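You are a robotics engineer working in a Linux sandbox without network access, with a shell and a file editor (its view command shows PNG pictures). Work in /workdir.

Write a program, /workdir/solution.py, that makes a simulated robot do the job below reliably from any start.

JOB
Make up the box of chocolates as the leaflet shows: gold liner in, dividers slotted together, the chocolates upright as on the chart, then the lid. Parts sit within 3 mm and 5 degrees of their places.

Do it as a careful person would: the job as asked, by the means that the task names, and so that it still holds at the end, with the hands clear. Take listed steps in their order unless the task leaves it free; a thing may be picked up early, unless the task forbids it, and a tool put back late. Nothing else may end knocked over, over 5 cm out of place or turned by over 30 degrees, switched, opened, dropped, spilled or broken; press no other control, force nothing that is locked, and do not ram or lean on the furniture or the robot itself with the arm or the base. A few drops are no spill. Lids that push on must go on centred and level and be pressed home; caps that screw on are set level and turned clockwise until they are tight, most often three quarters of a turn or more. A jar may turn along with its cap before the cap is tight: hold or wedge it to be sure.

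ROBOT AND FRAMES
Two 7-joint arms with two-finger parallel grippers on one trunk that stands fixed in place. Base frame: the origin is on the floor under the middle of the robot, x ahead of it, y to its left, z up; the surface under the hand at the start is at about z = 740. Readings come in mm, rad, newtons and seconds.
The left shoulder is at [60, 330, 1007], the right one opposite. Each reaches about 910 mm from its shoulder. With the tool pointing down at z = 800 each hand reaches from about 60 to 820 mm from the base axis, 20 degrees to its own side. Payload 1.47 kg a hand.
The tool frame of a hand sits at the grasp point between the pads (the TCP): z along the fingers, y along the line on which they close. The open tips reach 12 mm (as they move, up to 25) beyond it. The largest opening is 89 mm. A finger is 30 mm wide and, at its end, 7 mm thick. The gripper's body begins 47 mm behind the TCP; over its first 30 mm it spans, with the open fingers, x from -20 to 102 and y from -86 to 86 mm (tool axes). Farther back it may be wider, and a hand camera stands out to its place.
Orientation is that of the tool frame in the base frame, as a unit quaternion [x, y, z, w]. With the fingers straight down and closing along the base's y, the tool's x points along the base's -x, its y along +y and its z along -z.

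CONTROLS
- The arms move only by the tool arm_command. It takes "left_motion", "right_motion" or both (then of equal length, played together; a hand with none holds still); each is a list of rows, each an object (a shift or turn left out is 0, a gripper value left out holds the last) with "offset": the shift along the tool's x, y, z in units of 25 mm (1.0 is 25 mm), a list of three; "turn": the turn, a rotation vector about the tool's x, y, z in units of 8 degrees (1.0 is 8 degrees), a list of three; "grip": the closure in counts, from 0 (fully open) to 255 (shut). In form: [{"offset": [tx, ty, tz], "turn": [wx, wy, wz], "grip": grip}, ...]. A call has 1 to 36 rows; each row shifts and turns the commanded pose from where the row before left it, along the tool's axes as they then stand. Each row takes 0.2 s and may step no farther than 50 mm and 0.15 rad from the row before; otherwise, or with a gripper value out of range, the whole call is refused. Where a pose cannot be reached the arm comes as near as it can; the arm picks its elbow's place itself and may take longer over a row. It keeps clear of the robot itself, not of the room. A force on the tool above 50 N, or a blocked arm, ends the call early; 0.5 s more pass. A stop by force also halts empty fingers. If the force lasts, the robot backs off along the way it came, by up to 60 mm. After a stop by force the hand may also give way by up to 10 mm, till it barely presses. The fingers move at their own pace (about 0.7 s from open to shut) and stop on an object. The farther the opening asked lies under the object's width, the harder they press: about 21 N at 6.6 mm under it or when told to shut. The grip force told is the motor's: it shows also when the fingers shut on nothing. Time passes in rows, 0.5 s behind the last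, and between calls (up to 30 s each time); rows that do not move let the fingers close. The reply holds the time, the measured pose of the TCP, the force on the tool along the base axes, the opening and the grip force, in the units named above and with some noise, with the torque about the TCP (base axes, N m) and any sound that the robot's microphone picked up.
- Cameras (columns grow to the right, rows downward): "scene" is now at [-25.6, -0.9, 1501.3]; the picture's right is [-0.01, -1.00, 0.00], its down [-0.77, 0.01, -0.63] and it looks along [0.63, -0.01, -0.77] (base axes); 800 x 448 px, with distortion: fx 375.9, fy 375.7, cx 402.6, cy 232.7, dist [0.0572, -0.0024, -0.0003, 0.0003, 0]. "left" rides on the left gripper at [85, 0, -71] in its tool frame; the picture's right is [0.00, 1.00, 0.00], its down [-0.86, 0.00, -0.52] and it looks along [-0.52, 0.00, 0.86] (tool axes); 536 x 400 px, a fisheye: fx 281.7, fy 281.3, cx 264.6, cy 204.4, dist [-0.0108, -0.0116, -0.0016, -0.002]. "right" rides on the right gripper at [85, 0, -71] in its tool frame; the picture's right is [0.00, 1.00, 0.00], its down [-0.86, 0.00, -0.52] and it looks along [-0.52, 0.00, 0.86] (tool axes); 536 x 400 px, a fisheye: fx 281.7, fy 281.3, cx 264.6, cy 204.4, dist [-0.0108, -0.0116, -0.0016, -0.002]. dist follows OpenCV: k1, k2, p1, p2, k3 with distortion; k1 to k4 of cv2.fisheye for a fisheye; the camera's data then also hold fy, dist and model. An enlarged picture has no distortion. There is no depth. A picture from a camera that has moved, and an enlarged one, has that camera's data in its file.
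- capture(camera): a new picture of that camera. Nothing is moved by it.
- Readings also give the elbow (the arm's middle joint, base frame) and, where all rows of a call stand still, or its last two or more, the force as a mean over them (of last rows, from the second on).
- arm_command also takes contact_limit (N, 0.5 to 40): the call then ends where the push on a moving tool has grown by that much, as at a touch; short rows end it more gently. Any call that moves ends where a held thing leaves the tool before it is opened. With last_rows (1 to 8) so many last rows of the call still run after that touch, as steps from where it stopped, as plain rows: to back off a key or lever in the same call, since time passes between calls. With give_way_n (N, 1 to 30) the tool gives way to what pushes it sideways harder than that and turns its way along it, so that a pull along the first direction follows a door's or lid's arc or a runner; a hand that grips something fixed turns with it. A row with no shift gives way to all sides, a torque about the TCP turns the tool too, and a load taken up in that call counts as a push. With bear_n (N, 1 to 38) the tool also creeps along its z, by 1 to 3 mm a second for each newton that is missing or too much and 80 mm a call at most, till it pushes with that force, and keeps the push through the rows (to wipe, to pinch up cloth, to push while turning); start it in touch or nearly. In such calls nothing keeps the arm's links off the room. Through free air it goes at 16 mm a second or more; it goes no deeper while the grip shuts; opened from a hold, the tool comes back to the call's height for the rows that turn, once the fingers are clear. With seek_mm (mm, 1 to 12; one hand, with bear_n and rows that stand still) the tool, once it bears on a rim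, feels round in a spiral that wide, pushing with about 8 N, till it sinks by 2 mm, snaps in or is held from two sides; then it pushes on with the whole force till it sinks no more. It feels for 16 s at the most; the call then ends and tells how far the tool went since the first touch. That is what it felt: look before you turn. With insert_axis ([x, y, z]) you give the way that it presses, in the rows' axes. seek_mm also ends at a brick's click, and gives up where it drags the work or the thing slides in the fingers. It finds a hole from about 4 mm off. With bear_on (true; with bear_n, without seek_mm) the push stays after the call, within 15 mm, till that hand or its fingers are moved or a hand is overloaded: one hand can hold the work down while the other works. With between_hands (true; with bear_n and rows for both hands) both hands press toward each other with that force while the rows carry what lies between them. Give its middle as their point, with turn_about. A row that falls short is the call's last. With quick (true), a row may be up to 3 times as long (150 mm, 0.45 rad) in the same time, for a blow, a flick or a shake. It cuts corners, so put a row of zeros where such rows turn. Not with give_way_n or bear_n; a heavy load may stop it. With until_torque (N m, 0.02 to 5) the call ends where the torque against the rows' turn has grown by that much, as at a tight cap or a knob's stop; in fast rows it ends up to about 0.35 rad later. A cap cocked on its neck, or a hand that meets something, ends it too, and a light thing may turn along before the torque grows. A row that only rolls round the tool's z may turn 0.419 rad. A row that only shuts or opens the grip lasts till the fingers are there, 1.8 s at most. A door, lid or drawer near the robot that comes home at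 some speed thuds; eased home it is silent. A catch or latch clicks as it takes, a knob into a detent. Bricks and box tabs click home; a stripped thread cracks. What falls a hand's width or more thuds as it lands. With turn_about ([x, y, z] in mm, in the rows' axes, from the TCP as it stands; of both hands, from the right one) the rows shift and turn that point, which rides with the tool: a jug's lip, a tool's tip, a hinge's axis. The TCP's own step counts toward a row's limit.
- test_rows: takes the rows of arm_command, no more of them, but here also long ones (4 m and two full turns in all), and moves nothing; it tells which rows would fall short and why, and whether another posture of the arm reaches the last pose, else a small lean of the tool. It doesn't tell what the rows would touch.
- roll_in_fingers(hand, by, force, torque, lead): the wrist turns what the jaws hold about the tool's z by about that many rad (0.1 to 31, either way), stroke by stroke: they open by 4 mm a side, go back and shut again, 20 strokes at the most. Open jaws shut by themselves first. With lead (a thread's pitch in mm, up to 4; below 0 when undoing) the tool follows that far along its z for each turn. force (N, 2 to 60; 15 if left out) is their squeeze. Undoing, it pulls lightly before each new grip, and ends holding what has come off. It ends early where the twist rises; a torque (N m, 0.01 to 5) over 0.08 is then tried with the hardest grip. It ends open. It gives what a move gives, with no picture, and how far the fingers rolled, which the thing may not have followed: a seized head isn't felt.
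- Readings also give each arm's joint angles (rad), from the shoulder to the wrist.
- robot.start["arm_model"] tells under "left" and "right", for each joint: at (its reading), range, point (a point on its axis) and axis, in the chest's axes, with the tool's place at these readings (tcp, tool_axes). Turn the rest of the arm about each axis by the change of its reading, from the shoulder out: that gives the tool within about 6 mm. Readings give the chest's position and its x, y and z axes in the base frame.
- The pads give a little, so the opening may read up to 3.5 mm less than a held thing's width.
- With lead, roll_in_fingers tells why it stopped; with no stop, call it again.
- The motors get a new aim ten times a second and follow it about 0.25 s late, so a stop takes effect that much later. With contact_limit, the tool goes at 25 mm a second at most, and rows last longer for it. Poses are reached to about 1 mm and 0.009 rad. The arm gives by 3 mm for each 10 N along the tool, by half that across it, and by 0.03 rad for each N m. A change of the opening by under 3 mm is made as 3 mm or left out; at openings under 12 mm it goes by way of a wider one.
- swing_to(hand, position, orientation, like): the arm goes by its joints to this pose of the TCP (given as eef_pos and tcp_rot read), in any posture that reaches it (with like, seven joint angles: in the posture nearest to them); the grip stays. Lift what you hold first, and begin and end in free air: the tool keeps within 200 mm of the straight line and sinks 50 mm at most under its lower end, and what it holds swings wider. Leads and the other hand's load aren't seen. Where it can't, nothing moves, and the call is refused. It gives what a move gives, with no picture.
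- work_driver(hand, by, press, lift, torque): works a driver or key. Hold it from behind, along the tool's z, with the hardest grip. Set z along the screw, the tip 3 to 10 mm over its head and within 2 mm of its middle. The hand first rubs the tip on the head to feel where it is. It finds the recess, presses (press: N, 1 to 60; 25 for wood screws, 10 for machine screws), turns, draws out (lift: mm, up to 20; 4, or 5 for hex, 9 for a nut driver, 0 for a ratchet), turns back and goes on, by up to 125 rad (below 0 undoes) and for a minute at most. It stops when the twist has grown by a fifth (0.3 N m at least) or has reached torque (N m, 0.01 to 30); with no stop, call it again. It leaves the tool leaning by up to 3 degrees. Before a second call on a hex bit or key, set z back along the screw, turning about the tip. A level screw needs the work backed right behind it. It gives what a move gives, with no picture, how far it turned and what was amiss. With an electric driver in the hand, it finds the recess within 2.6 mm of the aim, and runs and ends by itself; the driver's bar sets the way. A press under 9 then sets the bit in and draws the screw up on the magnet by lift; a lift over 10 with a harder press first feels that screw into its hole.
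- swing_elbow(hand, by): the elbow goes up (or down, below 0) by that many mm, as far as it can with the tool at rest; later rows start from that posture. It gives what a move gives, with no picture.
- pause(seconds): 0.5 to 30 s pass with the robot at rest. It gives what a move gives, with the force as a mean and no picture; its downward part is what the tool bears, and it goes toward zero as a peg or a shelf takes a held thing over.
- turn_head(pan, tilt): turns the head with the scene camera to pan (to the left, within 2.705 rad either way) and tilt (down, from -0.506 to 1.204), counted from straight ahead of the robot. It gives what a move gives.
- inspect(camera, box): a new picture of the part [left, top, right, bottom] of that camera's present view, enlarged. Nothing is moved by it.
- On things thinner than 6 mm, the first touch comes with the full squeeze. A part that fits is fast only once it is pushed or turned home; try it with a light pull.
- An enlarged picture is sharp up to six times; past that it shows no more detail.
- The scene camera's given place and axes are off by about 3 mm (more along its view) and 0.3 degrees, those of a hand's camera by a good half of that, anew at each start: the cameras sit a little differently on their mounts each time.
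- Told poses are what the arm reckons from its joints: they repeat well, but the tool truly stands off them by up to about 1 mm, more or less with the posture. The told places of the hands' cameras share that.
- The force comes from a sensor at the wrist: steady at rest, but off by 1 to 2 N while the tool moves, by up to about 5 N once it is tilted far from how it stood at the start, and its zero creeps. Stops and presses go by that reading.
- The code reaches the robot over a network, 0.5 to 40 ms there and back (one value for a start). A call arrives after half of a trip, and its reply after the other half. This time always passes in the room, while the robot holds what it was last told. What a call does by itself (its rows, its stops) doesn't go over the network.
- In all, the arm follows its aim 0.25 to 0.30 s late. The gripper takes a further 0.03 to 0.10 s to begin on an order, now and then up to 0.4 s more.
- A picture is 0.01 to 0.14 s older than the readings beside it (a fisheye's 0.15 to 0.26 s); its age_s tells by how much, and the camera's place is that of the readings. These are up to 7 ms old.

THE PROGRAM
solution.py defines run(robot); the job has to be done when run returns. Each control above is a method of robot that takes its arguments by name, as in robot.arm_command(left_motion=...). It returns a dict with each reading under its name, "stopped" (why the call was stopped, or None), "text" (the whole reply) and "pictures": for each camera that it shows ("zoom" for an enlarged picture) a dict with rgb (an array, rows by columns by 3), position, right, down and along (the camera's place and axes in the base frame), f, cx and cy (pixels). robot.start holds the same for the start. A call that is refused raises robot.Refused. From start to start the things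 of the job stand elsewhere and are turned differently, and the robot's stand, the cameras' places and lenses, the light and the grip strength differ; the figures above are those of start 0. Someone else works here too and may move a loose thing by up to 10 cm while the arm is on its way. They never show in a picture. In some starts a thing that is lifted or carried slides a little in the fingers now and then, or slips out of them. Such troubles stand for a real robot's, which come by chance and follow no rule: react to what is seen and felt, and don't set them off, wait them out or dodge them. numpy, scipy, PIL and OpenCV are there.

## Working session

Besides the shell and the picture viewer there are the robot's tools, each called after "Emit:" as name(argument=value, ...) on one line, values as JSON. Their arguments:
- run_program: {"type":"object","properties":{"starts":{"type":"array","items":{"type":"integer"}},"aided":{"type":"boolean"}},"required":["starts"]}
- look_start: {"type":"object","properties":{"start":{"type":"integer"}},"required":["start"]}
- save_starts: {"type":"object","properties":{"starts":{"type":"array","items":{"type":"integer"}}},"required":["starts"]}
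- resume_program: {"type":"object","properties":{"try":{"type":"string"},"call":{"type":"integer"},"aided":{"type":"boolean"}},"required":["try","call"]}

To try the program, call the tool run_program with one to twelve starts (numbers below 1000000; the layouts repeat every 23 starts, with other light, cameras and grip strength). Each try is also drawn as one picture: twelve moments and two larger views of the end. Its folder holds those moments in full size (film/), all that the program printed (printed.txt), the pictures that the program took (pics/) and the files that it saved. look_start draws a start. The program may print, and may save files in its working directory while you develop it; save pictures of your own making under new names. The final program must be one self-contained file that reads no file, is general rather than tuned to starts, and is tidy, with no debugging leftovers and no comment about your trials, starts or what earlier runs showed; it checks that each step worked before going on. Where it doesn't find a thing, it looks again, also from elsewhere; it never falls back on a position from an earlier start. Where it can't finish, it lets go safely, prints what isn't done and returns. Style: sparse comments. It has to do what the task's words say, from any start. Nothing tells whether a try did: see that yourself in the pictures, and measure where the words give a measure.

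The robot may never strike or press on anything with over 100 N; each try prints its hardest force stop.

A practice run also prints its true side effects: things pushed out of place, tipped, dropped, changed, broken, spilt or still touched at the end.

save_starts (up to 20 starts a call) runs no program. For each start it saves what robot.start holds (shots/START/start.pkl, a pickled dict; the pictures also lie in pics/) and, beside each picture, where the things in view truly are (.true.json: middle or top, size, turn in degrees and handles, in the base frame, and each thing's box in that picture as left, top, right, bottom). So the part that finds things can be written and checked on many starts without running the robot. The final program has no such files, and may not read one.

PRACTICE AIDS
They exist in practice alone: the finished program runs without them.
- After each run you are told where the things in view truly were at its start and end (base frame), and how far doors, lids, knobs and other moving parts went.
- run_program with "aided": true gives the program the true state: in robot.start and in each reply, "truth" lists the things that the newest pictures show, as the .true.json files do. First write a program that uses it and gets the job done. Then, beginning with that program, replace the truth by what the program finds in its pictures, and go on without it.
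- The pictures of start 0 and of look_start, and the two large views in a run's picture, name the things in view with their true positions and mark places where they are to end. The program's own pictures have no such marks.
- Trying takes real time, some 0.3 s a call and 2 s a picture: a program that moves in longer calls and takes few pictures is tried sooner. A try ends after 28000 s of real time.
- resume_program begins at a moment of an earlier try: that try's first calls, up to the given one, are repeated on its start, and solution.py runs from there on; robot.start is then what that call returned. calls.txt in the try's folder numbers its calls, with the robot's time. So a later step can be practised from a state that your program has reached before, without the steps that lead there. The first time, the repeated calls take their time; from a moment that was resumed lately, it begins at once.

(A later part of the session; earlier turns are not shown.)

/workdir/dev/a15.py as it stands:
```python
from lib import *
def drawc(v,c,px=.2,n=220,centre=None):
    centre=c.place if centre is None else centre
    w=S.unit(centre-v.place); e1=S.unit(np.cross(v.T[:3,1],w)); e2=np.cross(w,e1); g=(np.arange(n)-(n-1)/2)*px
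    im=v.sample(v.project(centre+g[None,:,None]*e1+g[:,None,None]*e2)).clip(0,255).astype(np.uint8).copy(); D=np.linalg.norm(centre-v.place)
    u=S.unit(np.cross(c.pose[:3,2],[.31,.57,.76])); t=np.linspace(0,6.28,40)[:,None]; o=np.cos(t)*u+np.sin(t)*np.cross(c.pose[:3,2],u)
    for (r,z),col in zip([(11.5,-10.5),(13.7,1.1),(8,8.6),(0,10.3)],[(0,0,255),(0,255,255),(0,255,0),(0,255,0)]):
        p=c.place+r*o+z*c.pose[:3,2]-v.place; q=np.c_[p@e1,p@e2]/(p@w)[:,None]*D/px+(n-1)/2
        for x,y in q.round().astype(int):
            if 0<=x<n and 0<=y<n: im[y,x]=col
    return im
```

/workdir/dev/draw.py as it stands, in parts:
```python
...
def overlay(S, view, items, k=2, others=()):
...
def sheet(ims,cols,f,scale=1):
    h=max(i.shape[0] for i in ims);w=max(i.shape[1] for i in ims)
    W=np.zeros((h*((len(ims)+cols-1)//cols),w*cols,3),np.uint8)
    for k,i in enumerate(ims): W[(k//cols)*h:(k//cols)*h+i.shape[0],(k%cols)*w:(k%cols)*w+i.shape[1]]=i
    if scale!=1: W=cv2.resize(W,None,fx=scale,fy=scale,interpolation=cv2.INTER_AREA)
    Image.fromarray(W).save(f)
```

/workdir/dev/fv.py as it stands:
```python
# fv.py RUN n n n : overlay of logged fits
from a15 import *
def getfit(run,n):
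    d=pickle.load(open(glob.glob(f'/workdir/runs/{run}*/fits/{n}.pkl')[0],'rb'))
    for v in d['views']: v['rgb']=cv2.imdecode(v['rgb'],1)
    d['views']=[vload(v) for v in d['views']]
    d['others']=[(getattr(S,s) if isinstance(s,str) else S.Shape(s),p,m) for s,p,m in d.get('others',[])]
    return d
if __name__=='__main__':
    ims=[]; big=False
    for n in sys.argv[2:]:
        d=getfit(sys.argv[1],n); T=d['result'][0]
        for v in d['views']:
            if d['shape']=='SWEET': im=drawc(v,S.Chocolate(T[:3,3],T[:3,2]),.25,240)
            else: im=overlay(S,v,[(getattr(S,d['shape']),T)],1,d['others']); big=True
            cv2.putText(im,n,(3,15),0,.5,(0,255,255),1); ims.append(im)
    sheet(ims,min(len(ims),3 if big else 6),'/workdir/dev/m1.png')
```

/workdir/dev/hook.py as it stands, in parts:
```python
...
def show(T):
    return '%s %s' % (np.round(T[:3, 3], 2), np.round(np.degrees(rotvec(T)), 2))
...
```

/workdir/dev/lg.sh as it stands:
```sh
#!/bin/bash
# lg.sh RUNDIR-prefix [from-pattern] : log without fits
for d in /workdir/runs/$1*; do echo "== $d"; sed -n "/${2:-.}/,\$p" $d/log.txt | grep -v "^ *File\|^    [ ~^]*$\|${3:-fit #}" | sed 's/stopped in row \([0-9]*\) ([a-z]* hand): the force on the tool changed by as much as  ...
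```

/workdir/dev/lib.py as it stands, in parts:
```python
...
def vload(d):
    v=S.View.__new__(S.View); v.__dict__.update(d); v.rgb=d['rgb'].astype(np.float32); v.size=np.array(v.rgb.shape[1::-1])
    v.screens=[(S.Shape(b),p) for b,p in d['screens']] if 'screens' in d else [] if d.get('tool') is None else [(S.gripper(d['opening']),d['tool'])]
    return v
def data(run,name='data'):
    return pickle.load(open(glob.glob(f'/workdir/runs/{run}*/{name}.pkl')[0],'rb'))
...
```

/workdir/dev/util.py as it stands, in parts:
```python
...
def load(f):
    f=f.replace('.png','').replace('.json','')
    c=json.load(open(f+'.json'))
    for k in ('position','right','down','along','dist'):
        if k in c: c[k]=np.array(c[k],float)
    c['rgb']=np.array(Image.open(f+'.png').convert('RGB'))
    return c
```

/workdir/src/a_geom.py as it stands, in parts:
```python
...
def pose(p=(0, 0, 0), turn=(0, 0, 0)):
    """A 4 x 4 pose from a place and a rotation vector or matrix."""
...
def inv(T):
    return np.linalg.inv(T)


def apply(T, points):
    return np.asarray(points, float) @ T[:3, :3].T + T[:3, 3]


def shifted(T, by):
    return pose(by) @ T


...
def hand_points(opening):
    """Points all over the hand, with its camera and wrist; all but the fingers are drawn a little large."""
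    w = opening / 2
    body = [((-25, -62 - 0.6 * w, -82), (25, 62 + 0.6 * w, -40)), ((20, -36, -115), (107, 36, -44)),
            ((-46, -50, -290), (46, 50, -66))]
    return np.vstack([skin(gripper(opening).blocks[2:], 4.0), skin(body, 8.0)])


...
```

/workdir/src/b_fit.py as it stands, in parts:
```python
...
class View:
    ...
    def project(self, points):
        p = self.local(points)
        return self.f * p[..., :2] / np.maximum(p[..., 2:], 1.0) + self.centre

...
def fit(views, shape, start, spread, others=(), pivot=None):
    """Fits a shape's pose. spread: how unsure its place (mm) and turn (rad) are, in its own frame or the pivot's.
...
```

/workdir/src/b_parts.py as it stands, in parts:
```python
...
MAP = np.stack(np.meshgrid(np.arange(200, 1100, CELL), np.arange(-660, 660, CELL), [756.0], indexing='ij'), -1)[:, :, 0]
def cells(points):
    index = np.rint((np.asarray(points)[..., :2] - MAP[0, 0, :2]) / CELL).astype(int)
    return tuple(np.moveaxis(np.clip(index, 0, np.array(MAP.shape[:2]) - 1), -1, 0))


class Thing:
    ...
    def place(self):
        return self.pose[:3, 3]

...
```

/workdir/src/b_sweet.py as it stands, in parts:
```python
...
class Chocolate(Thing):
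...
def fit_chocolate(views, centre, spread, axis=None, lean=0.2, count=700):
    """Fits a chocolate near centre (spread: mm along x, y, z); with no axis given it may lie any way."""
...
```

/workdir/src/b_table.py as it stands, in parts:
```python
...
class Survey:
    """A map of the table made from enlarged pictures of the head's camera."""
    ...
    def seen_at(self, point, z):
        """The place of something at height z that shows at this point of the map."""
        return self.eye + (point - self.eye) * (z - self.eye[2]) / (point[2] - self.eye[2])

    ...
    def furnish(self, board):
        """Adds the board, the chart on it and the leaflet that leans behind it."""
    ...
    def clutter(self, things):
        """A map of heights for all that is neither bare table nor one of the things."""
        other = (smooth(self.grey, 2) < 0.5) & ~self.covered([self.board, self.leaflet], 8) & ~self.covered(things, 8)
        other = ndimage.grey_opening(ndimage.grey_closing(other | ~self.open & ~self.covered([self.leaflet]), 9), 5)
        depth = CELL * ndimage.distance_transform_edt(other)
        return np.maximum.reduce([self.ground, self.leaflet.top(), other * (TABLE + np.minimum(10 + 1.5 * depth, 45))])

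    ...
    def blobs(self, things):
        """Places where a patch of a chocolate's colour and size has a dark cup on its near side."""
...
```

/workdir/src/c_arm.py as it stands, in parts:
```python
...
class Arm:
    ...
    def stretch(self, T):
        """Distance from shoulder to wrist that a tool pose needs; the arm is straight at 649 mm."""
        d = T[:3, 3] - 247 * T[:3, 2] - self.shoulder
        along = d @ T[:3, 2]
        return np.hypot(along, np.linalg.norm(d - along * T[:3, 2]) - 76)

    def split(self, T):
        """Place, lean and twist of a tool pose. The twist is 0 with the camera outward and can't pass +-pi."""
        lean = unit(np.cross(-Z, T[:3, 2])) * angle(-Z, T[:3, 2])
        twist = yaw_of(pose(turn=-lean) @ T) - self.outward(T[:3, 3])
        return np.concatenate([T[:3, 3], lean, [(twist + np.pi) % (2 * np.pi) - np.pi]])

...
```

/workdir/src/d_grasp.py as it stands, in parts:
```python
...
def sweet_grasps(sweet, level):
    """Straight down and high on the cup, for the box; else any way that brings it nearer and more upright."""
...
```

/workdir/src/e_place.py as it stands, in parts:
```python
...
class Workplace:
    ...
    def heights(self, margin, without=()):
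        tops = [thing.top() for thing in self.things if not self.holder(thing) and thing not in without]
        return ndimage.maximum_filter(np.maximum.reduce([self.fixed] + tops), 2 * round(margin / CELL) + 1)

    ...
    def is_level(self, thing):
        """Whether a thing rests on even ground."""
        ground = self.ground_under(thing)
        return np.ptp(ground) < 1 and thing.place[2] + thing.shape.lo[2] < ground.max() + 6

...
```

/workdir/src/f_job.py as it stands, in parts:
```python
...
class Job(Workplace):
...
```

```bash
cd /workdir/dev; cat > f2.py <<'E'
from fv import *
ims=[]
for a in sys.argv[1:]:
    run,n=a.split(':'); d=getfit(run,n); T=d['result'][0]
    for v in d['views']:
        im=overlay(S,v,[(getattr(S,d['shape']),T)],1,d['others']); cv2.putText(im,n,(3,15),0,.5,(0,0,255),1); ims.append(im)
sheet(ims,min(len(ims),3),'/workdir/dev/m1.png')
E
python3 f2.py 039_start119:5 039_start119:6 039_start119:12 039_start119:18; python3 -c "
from PIL import Image; print(Image.open('m1.png').size)"
```

```text
(1608, 1072)
```

View /workdir/dev/m1.png

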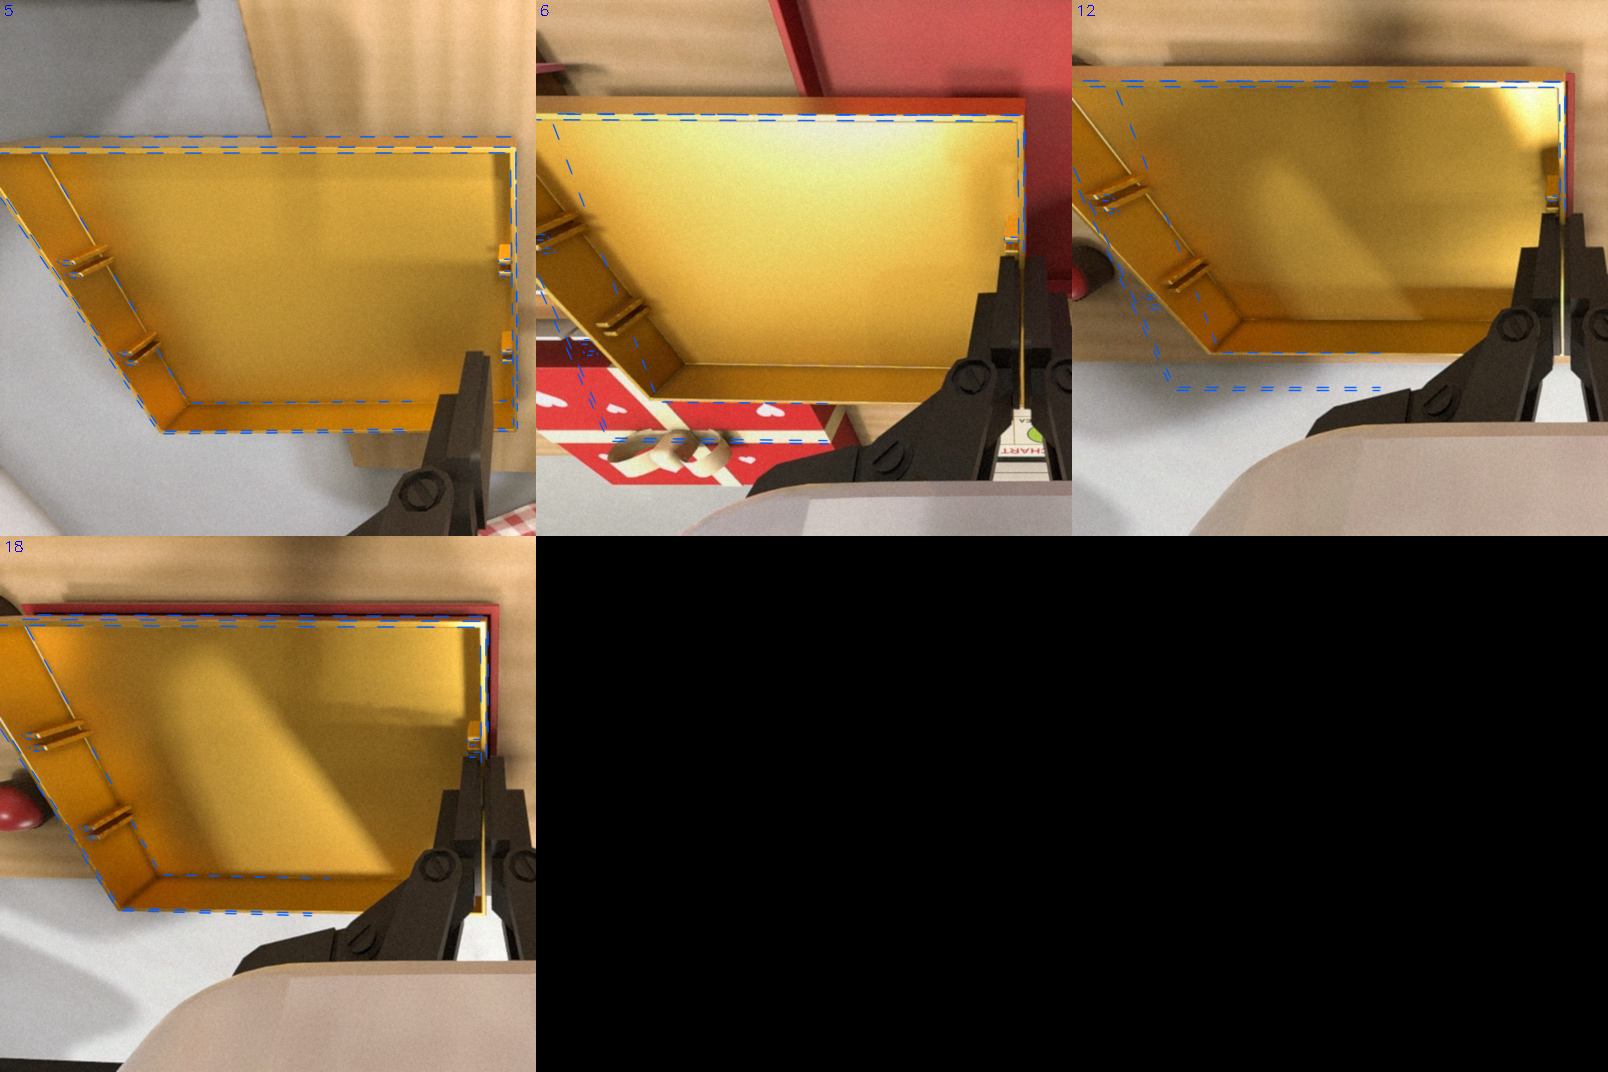

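```bash
cd /workdir/dev; cat > t3.py <<'E'
from fv import *
for n in sys.argv[2:]:
    d=getfit(sys.argv[1],n); P=d['pivot']; sh=getattr(S,d['shape'])
    for deg in (-15,-10,-5,0,5,10,15):
        T0=P@S.pose(turn=np.radians(deg)*S.Y)@S.inv(P)@d['T']
        T,q=S.fit(d['views'],sh,T0,d['spread'],(),P@S.pose(turn=np.radians(deg)*S.Y))
        print(n,deg,show(S.inv(P)@T@S.inv(d['T'])@P),round(q,2))
E
python3 t3.py 039_start119 6 12
```

```text
6 -15 [-2.7  -0.47 -1.04] [ -0.91 -14.59   0.02] 0.82
6 -10 [-2.57 -0.4  -1.28] [ -0.9  -14.24  -0.01] 0.79
6 -5 [-4.38 -0.11  0.66] [-1.65 -6.83 -0.29] 0.66
6 0 [-0.13 -0.23  0.15] [-0.89 -0.09 -0.04] 0.95
6 5 [-5.29 -0.23  0.21] [-0.33  3.23 -0.03] 0.73
6 10 [-4.86 -0.41 -0.84] [0.7  5.68 0.25] 0.69
6 15 [-4.69 -0.22 -0.99] [ 0.43  5.51 -0.03] 0.68
12 -15 [ 1.08  0.27 -0.34] [  2.67 -13.97   0.5 ] 0.46
12 -10 [ 0.34  0.32 -0.26] [ 2.97 -8.06  0.51] 0.5
12 -5 [0.08 0.29 0.09] [ 0.16 -0.05 -0.06] 0.71
12 0 [ 0.16  0.23 -0.1 ] [0.58 0.76 0.07] 0.71
12 5 [ 0.18  0.28 -0.18] [0.55 1.05 0.04] 0.7
12 10 [2.47 0.4  0.51] [ 0.41 13.94  0.03] 0.95
12 15 [-2.72  0.27  0.6 ] [ 0.28 15.94  0.19] 0.72
```

```bash
cd /workdir/dev; cat > sv.py <<'E'
from fv import *
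SH={'box':S.BOX,'liner':S.LINER,'lid':S.LID,'rack':S.RACK,'long divider':S.LONG,'short divider':S.SHORT,'chocolate':S.SWEET}
def getsv(run,n):
    d=data(run,'survey%s'%n); sv=S.Survey([vload(v) for v in d['views']]); sv.furnish(d['board'])
    things=[S.Thing(SH[nm],T,nm) for nm,T,p in d['things']]
    return sv,things,d
def mapim(sv):
    return np.ascontiguousarray(np.uint8(np.clip(sv.rgb,0,255))[::-1,::-1])
def mpx(p):
    i,j=S.cells(p); return int(S.MAP.shape[1]-1-j),int(S.MAP.shape[0]-1-i)
if __name__=='__main__':
    sv,things,d=getsv(sys.argv[1],sys.argv[2]); parts=[t for t in things if t.shape is not S.SWEET]
    im=cv2.resize(mapim(sv),None,fx=2,fy=2)
    bl=sv.blobs(parts)
    for p in bl:
        c=sv.seen_at(p,sv.ground[S.cells(p)]+14)-3.5*S.Z
        view=max(sv.views,key=lambda v: np.minimum(v.project(c),v.size-v.project(c)).min())
        f=S.fit_chocolate([view],c,[3,3,.5],S.Z,.15,200)
        x,y=mpx(p); cv2.circle(im,(2*x,2*y),16,(0,255,0) if f.quality>2.9 else (0,0,255),1)
        if f.quality>1.5: print(c.round(),f.kind,f.place.round(),round(f.quality,2))
    Image.fromarray(im[150:800,200:1200]).save('m1.png')
E
python3 sv.py 039_start128 1
```

```text
[589.  12. 758.] green tea [592.  11. 758.] 5.92
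[ 779. -111.  760.] gold foil [ 782. -114.  761.] 4.47
[764. -24. 758.] raspberry [768. -26. 759.] 4.54
[515. 108. 750.] green tea [521. 108. 750.] 5.31
[527. -87. 758.] gold foil [531. -92. 758.] 4.5
[607.  63. 758.] raspberry [611.  63. 759.] 5.12
[664. 141. 758.] strawberry [669. 137. 758.] 4.56
[593. 151. 758.] strawberry [596. 147. 759.] 4.51
[447. 144. 750.] white [448. 142. 750.] 2.31
[397. 150. 750.] white [397. 150. 751.] 2.28
[760. 286. 758.] dark [752. 273. 757.] 2.8
[744. 276. 758.] dark [750. 272. 759.] 4.34
[ 821. -186.  760.] dark [ 814. -184.  760.] 1.68
[748. -53. 760.] dark [741. -52. 760.] 1.77
[559. 290. 758.] dark [559. 290. 759.] 4.37
[ 779. -101.  760.] gold foil [ 779. -114.  761.] 3.01
[767. -53. 760.] green tea [776. -52. 761.] 1.61
[519. 122. 750.] green tea [519. 108. 752.] 2.11
[ 740. -188.  760.] raspberry [ 741. -184.  760.] 1.54
```

View /workdir/dev/m1.png

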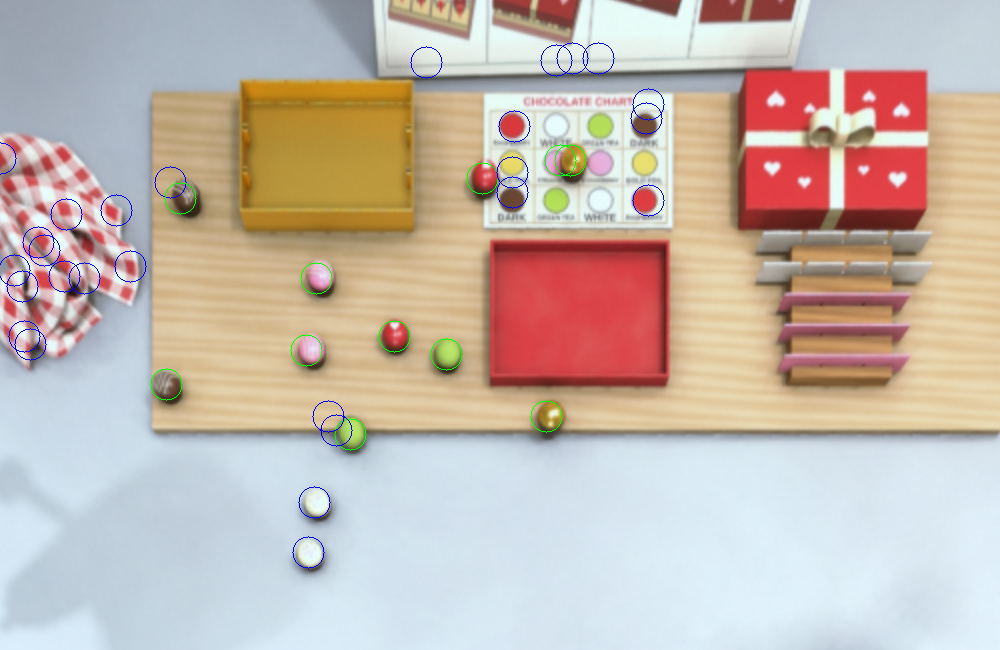

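```bash
cd /workdir/dev; cat ../src/a_geom.py | sed -n '/def tip_reach/,$p' | head -75; cat > jb.py <<'E'
from sv import *
class R:
    start=pickle.load(open('/workdir/shots/0/start.pkl','rb'))
    class Refused(Exception): pass
def getjob(run,n):
    sv,things,d=getsv(run,n); j=S.Job(R); j.survey,j.board=sv,d['board']
    div=iter(j.dividers); j.racked=[]
    for t,(nm,T,packed) in zip(things,d['things']):
        if nm in('box','liner','lid','rack'): o=getattr(j,nm); o.pose=T
        elif 'divider' in nm: o=next(x for x in j.dividers if x.name==nm and x.pose is None); o.pose=T
        else: o=S.Chocolate(T[:3,3],T[:3,2]); j.sweets.append(o)
        if packed: j.packed.append(o)
    j.fixed=sv.clutter(j.things)
    for a in j.arms: a.tool=a.home
    return j
E
cat > t4.py <<'E'
from jb import *
j=getjob('039_start124',12); sw=max(j.sweets,key=lambda s:s.place[0]); print(sw.place,j.board[:3,3],j.is_level(sw))
tight=j.heights(2,[sw]); out=[]
for g in S.sweet_grasps(sw,False):
    for a in j.arms:
        st=max(a.stretch(g.tool),a.stretch(S.shifted(g.tool,45*S.Z)))
        if st<650 and abs(a.split(g.tool)[6])<2.8:
            p=S.apply(g.tool,S.hand_points(g.opening)); r=p[:,2]-tight[S.cells(p)]
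            out.append((r.min(),st,a.side,a.split(g.tool)[3:],p[r.argmin()],S.hand_points(g.opening)[r.argmin()]))
for o in sorted(out,key=lambda o:-o[0])[:8]: print(round(o[0],1),round(o[1]),*o[2:])
H=j.heights(0); im=np.hstack([mapim(j.survey)[30:300,150:520],cv2.applyColorMap(np.uint8(np.clip((H-735)*4,0,255))[::-1,::-1],cv2.COLORMAP_TURBO)[30:300,150:520,::-1]])
Image.fromarray(cv2.resize(im,None,fx=2,fy=2)).save('m1.png')
E
python3 t4.py
```

```text
def tip_reach(opening):
    """How far the finger tips lie beyond the TCP."""
    return np.sqrt(55 ** 2 - (opening / 2 - 9.2) ** 2) - 29.5


def gripper(opening):
    w, t = opening / 2, tip_reach(opening)
    blocks = [((-22, -52 - w / 2, -80), (22, 52 + w / 2, -43)), ((-40, -46, -150), (40, 46, -66))]
    for s in (-1, 1):
        for x, y0, y1, z0, z1 in ((16, w, w + 7, t - 45, t), (14, w, w + 13, t - 45, t - 17),
                                  (18, w + 2, w + 20, t - 60, t - 42), (18, w / 2 + 2, w / 2 + 32, -60, t - 52)):
            blocks.append(((-x, min(s * y0, s * y1), z0), (x, max(s * y0, s * y1), z1)))
    return Shape(blocks)


@functools.cache
def hand_points(opening):
    """Points all over the hand, with its camera and wrist; all but the fingers are drawn a little large."""
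    w = opening / 2
    body = [((-25, -62 - 0.6 * w, -82), (25, 62 + 0.6 * w, -40)), ((20, -36, -115), (107, 36, -44)),
            ((-46, -50, -290), (46, 50, -66))]
    return np.vstack([skin(gripper(opening).blocks[2:], 4.0), skin(body, 8.0)])


def finger_tips(opening):
    """The fingers' ends with the edges that make their outline in the hand's camera."""
    w, t = opening / 2, tip_reach(opening)
    blocks, edges = [], []
    for s in (-1, 1):
        for x0, x1, y0, y1, z in ((-14.6, 15, w, w + 2, t - 2.7), (-15, 15.8, w + 2, w + 7, t - 3.8)):
            blocks.append(((x0, min(s * y0, s * y1), t - 45), (x1, max(s * y0, s * y1), z)))
        edges += [((12, s * w, t - 2.7), (-12, s * w, t - 2.7)), ((-14.6, s * w, t - 5.7), (-14.6, s * w, t - 35)),
                  ((15.8, s * (w + 7), t - 5), (15.8, s * (w + 7), t - 16)),
                  ((15.8, s * (w + 2.8), t - 3.8), (15.8, s * (w + 6.4), t - 3.8))]
    return Shape(blocks, edges, colour=(-0.33, -0.33, -0.33), piece=5.0)
[895.4  -81.8  760.92] [745.04 -21.3  739.96] False
2.9 644 right [ 0.   -0.84  0.   -0.29] [893.76 -53.8  752.95] [-16.   -28.    24.22]
2.9 639 right [ 0.22 -0.81  0.   -0.03] [886.57 -55.17 752.95] [-16.   -28.    24.22]
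2.9 642 right [ 0.42 -0.73  0.    0.24] [879.98 -58.37 752.95] [-16.   -28.    24.22]
2.7 650 right [-0.25 -0.95  0.   -0.56] [902.44 -54.7  752.73] [-16.   -28.    24.22]
2.7 635 right [ 0.   -0.98  0.   -0.29] [895.19 -53.8  752.73] [-16.   -28.    24.22]
2.7 632 right [ 0.25 -0.95  0.   -0.03] [887.95 -54.81 752.73] [-16.   -28.    24.22]
2.7 633 right [ 0.49 -0.85  0.    0.24] [881.22 -57.65 752.73] [-16.   -28.    24.22]
2.7 645 right [ 0.69 -0.69  0.    0.5 ] [875.45 -62.15 752.73] [-16.   -28.    24.22]
```

View /workdir/dev/m1.png

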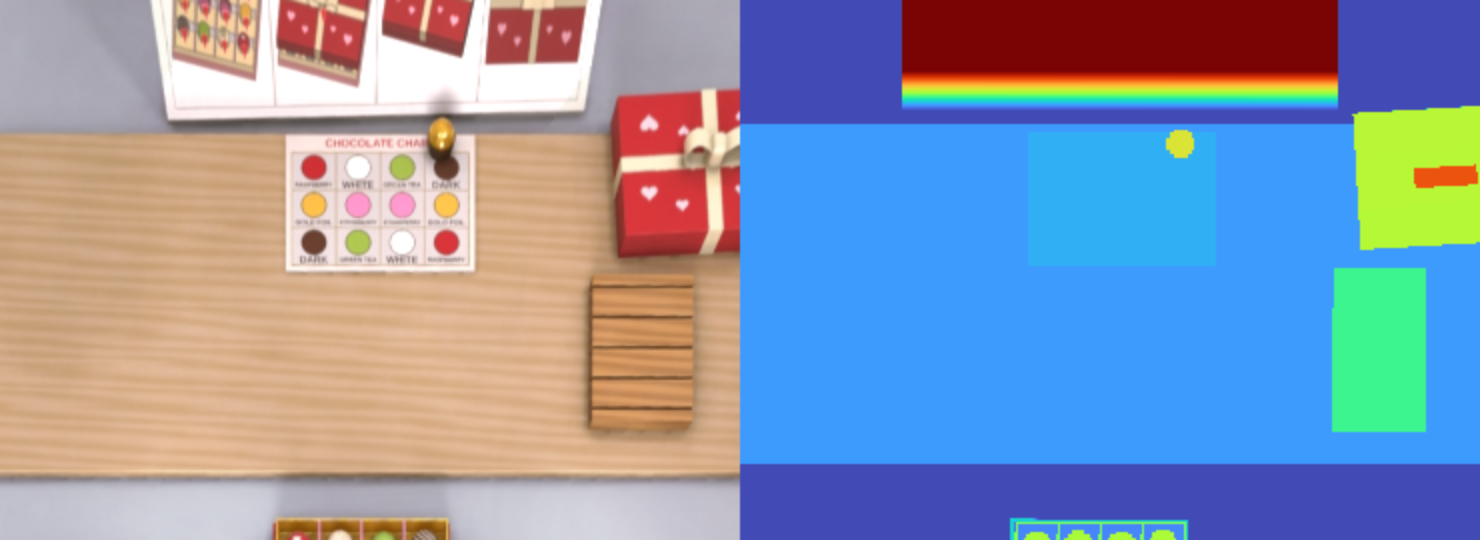

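```bash
cd /workdir/dev; sed -i 's/for o in sorted(out,key=lambda o:-o\[0\])\[:8\]/for o in sorted(out,key=lambda o:o[1])[:5]/' t4.py; python3 t4.py; cd ..; dev/lg.sh 039_start130 "^  2[6-9]" "elbow\|trim\|  stock\|look_round\|fit #.*\(locate\|see_base\)\|fit_divider" | cut -c1-160 | head -90
```

```text
[895.4  -81.8  760.92] [745.04 -21.3  739.96] False
2.5 631 right [ 0.56 -0.97  0.    0.24] [882.85 -56.71 752.52] [-16.   -28.    24.22]
2.5 631 right [ 0.   -1.12  0.   -0.29] [897.08 -53.8  752.52] [-16.   -28.    24.22]
2.7 632 right [ 0.25 -0.95  0.   -0.03] [887.95 -54.81 752.73] [-16.   -28.    24.22]
2.5 632 right [ 0.29 -1.08  0.   -0.03] [889.77 -54.32 752.52] [-16.   -28.    24.22]
2.7 633 right [ 0.49 -0.85  0.    0.24] [881.22 -57.65 752.73] [-16.   -28.    24.22]
== /workdir/runs/039_start130
  262    fit #26 see_load SHORT [-0.06  0.15 -0.32] [-0.02  0.09  0.09] q 1.0
  270    stop right touch 20 [565.7   1.3 788.4] F [0.2 0.8 0.4] w 1.9
  270   lowered [-0.65 -0.15  0.66] [-0.24  0.02  0.08]
  275    fit #29 confirm SHORT [-0.66 -0.05  0.43] [ 0.11  0.09 -0.11] q 1.0
  275   confirm [0.21 0.66 0.52] 1.0
  296    stop right stopped in row 5 (right hand): the held thing left the tool; the commanded pose is now the measured one [ 559.7 -230.3  807.4] F [ 0.5  0.8 
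  296   TROUBLE the short divider slipped in the fingers
  321    fit #32 strip 9 s
  321   seek [ 577.59 -228.2   759.97] 90.0 0.65 -> [ 570.75 -230.13  762.43] [88.83 90.71] 0.83
  337    fit #33 strip 8 s
  337   seek [ 559.39 -230.53  752.97] -90.92 0.6 -> [ 570.71 -230.06  762.18] [-91.08  89.84] 0.81
  352    fit #34 strip 7 s
  352   seek [ 644.77 -220.3   759.96] 90.0 0.41 -> [ 656.71 -220.07  758.81] [88.94 94.29] 0.54
  363    fit #35 strip 8 s
  363   seek [ 526.21 -224.25  759.97] 90.0 0.4 -> [ 522.46 -214.54  757.82] [ 88.98 119.2 ] 0.65
  363   drag [-8.    0.16  0.  ]
  380    stop right touch 10 [ 568.8 -230.   786.7] F [0.  0.9 0.4] w 0.0
  386   TROUBLE there was no room to take the short divider
  410    fit #36 strip 13 s
  410   seek [ 559.39 -230.53  752.97] -90.92 0.6 -> [ 564.43 -229.67  762.49] [-91.02  89.94] 0.9
  434    stop right touch 14 [ 564.3 -281.   788.6] F [0.4 0.7 0.1] w 22.7
  438   TROUBLE the short divider is not in the fingers
  464    fit #40 strip 14 s
  464   seek [ 559.39 -230.53  752.97] -90.92 0.6 -> [ 564.28 -229.81  761.6 ] [-91.65  89.75] 0.9
  489    stop right touch 14 [ 566.3 -179.6  787.8] F [0.6 0.7 0. ] w 22.7
  489   TROUBLE the fingers met something at the short divider
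  516    fit #44 strip 10 s
  516   seek [ 559.39 -230.53  752.97] -90.92 0.6 -> [ 564.31 -230.02  762.16] [-91.6   89.81] 0.81
  532    fit #45 strip 10 s
  532   seek [ 593.4  -232.15  759.97] 90.0 0.53 -> [ 589.12 -230.14  762.85] [89.09  0.28] 0.92
  553    stop right stopped in row 5 (right hand): the held thing left the tool; the commanded pose is now the measured one [ 588.6 -230.1  807.2] F [ 0.2  0.7 
  553   TROUBLE the short divider slipped in the fingers
  580    fit #49 strip 11 s
  580   seek [ 580.17 -224.77  770.97] 88.0 0.65 -> [ 563.56 -230.17  762.29] [88.6  78.86] 0.77
  596    fit #50 strip 14 s
  596   seek [ 559.39 -230.53  752.97] -90.92 0.6 -> [ 563.61 -229.13  762.13] [-91.68  81.62] 0.7
  614    fit #51 strip 10 s
  614   seek [ 526.21 -224.25  759.97] 90.0 0.52 -> [ 560.53 -229.73  769.08] [88.25 31.05] 0.68
  626    fit #52 strip 10 s
  626   seek [ 644.77 -224.25  759.96] 88.0 0.51 -> [ 650.26 -243.51  769.44] [ 88.72 162.83] 0.55
  626   drag [-8.   0.2  0. ]
  644    stop right touch 10 [ 561.9 -229.4  786.8] F [-0.2  0.9  0.3] w 0.0
  650   TROUBLE there was no room to take the short divider
  674    fit #53 strip 20 s
  674   seek [ 580.17 -224.76  770.97] 88.0 0.65 -> [ 559.09 -229.46  762.6 ] [87.57 90.48] 0.82
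  690    fit #54 strip 19 s
  690   seek [ 559.39 -230.53  752.97] -90.92 0.6 -> [ 558.91 -229.12  762.36] [-92.37  89.84] 0.75
  707    fit #55 strip 23 s
  707   seek [ 526.21 -228.2   759.97] 90.0 0.52 -> [ 521.61 -240.35  757.81] [ 88.55 115.8 ] 0.7
  720    fit #56 strip 19 s
  720   seek [ 644.77 -224.25  759.96] 88.0 0.52 -> [ 651.41 -206.07  769.12] [88.7  15.41] 0.57
  739    stop right touch 15 [ 560.4 -191.7  787.7] F [-0.2  1.2  0.6] w 22.7
  742   TROUBLE the short divider is not in the fingers
  768    fit #60 strip 10 s
  768   seek [ 587.96 -228.65  770.97] 72.0 0.64 -> [ 591.14 -231.28  762.32] [72.58 89.84] 0.94
  768   drag [15.27 -4.79 -0.  ]
  786    stop right touch 10 [ 608.5 -183.7  786.8] F [-0.1  1.   0.3] w 0.0
  792   TROUBLE there was no room to take the short divider
  817    fit #61 strip 14 s
  817   seek [ 584.07 -228.65  770.97] 72.0 0.67 -> [ 605.31 -235.23  762.47] [72.46 90.3 ] 0.89
  839    stop right touch 15 [ 620.9 -186.2  785.6] F [-0.4  0.7  0.9] w 30.1
  842   TROUBLE the short divider is not in the fingers
  868    fit #65 strip 14 s
  868   seek [ 581.72 -217.53  769.13] 83.65 0.69 -> [ 568.38 -230.6   762.23] [76.87 90.1 ] 0.85
  885    fit #66 strip 8 s
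  885   seek [ 559.39 -230.53  752.97] -90.92 0.6 -> [ 568.39 -230.02  761.99] [-103.11   89.85] 0.8
  900    fit #67 strip 9 s
  900   seek [ 526.21 -220.3   759.97] 90.0 0.42 -> [ 526.39 -240.35  768.61] [ 88.51 162.36] 0.57
  911    fit #68 strip 10 s
  911   seek [ 644.77 -224.25  759.96] 88.0 0.42 -> [ 656.44 -221.52  757.89] [ 88.27 103.97] 0.62
  933    stop right touch 16 [ 562.3 -255.7  785.6] F [0.  1.1 0.1] w 22.7
  938   picked right w 17.9 N 23.8 split [ 0.   -0.    0.    1.19] stretch 433 turn 0.0
  938 hand_over
  938    fit #72 see_load SHORT [0.05 0.13 0.41] [-0.95 -0.21  0.11] q 1.0
  951    fit #73 hand_over SHORT [ 1.21 -0.92  0.54] [-0.65 -0.04 -0.04] q 1.0
  951   hand over [ 1.21 -0.92  0.54] [-0.65 -0.04 -0.04] 1.0 [ 0.69 -0.38  0.    2.03] [-0.69  0.38  0.    0.26]
  980    fit #74 see_load SHORT [ 1.55 -0.03 -0.23] [-0.01  0.02  0.  ] q 1.0
  986    stop left touch 5 [521.3 -40.2 806.4] F [ 0.  -0.2  0. ] w 1.9
  986   lowered [-0.69  0.13 19.54] [-0.2   0.17 -0.  ]
  993    fit #77 see_load SHORT [ 1.72 -0.02 -0.24] [-0.01  0.02  0.04] q 1.0
 1003    stop left touch 5 [518.9 -40.2 806.4] F [ 0.4 -0.6  0.2] w 1.9
 1003   lowered [-0.09 -0.22 19.77] [-0.01  0.01 -0.01]
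 1010    fit #80 see_load SHORT [ 1.43 -0.02 -0.21] [-0.01  0.02  0.02] q 1.0
 1017    stop left touch 3 [516.6 -39.3 806.3] F [ 0.1 -0.4 -0.5] w 1.9
 1017   lowered [ 0.88 -0.59 19.76] [ 0.06  0.09 -0.09]
 1024    fit #83 see_load SHORT [ 2.56  0.01 -0.17] [-0.01  0.02  0.  ] q 1.0
 1031    stop left touch 4 [516.2 -41.3 806.2] F [ 0.   0.1 -0.3] w 1.9
 1031   lowered [-1.31  1.24 19.68] [ 0.04 -0.2   0.04]
 1039    fit #86 see_load SHORT [ 5.03  0.03 -0.12] [-0.03  0.02 -0.01] q 1.0
```

```bash
cd /workdir; grep "fit #.*locate" runs/039_start130/log.txt | sed -n '17,40p' | cut -c1-100; cd dev; python3 f2.py 039_start130:38 039_start130:58 039_start130:63 039_start130:74; python3 -c "
from PIL import Image; print(Image.open('m1.png').size)"
```

```text
  428    fit #39 locate SHORT [-0.22  0.41  0.03] [ 1.02  0.03 -0.26] q 0.98
  479    fit #41 locate SHORT [-0.09  0.24  0.45] [-1.09  0.13  0.12] q 1.0
  482    fit #42 locate SHORT [ 0.02 -0.4  -0.8 ] [ 2.08 -0.16  0.11] q 1.0
  482    fit #43 locate SHORT [0.36 1.71 0.06] [-3.79  0.02 -0.34] q 0.79
  541    fit #46 locate SHORT [-0.18 -0.1  -0.1 ] [ 0.24 -0.02 -0.06] q 1.0
  544    fit #47 locate SHORT [0.05 0.31 0.04] [0.06 0.02 0.04] q 1.0
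  544    fit #48 locate SHORT [-0.02  0.04 -0.49] [ 0.3  -0.07 -0.01] q 1.0
  729    fit #57 locate SHORT [-0.38 -0.09  0.12] [0.37 0.01 0.33] q 0.96
  732    fit #58 locate SHORT [0.55 0.17 0.04] [-2.28  0.02  0.09] q 0.98
  732    fit #59 locate SHORT [-0.48 -0.36 -0.03] [ 1.46 -0.   -0.23] q 0.96
  828    fit #62 locate SHORT [ 0.15  0.39 -0.24] [ 1.44  0.25 -0.26] q 0.87
  832    fit #63 locate SHORT [ 0.48 -0.37  0.43] [ 1.02 -0.21 -0.16] q 0.98
  832    fit #64 locate SHORT [-0.43  0.49  0.01] [0.19 0.02 0.13] q 0.9
  921    fit #69 locate SHORT [ 0.25  0.15 -0.12] [ 0.84 -0.07 -0.05] q 0.84
  925    fit #70 locate SHORT [-0.12  0.17  0.1 ] [ 1.52 -0.   -0.04] q 1.0
  925    fit #71 locate SHORT [0.09 0.1  0.01] [-1.25  0.03  0.03] q 0.94
(1608, 1072)
```

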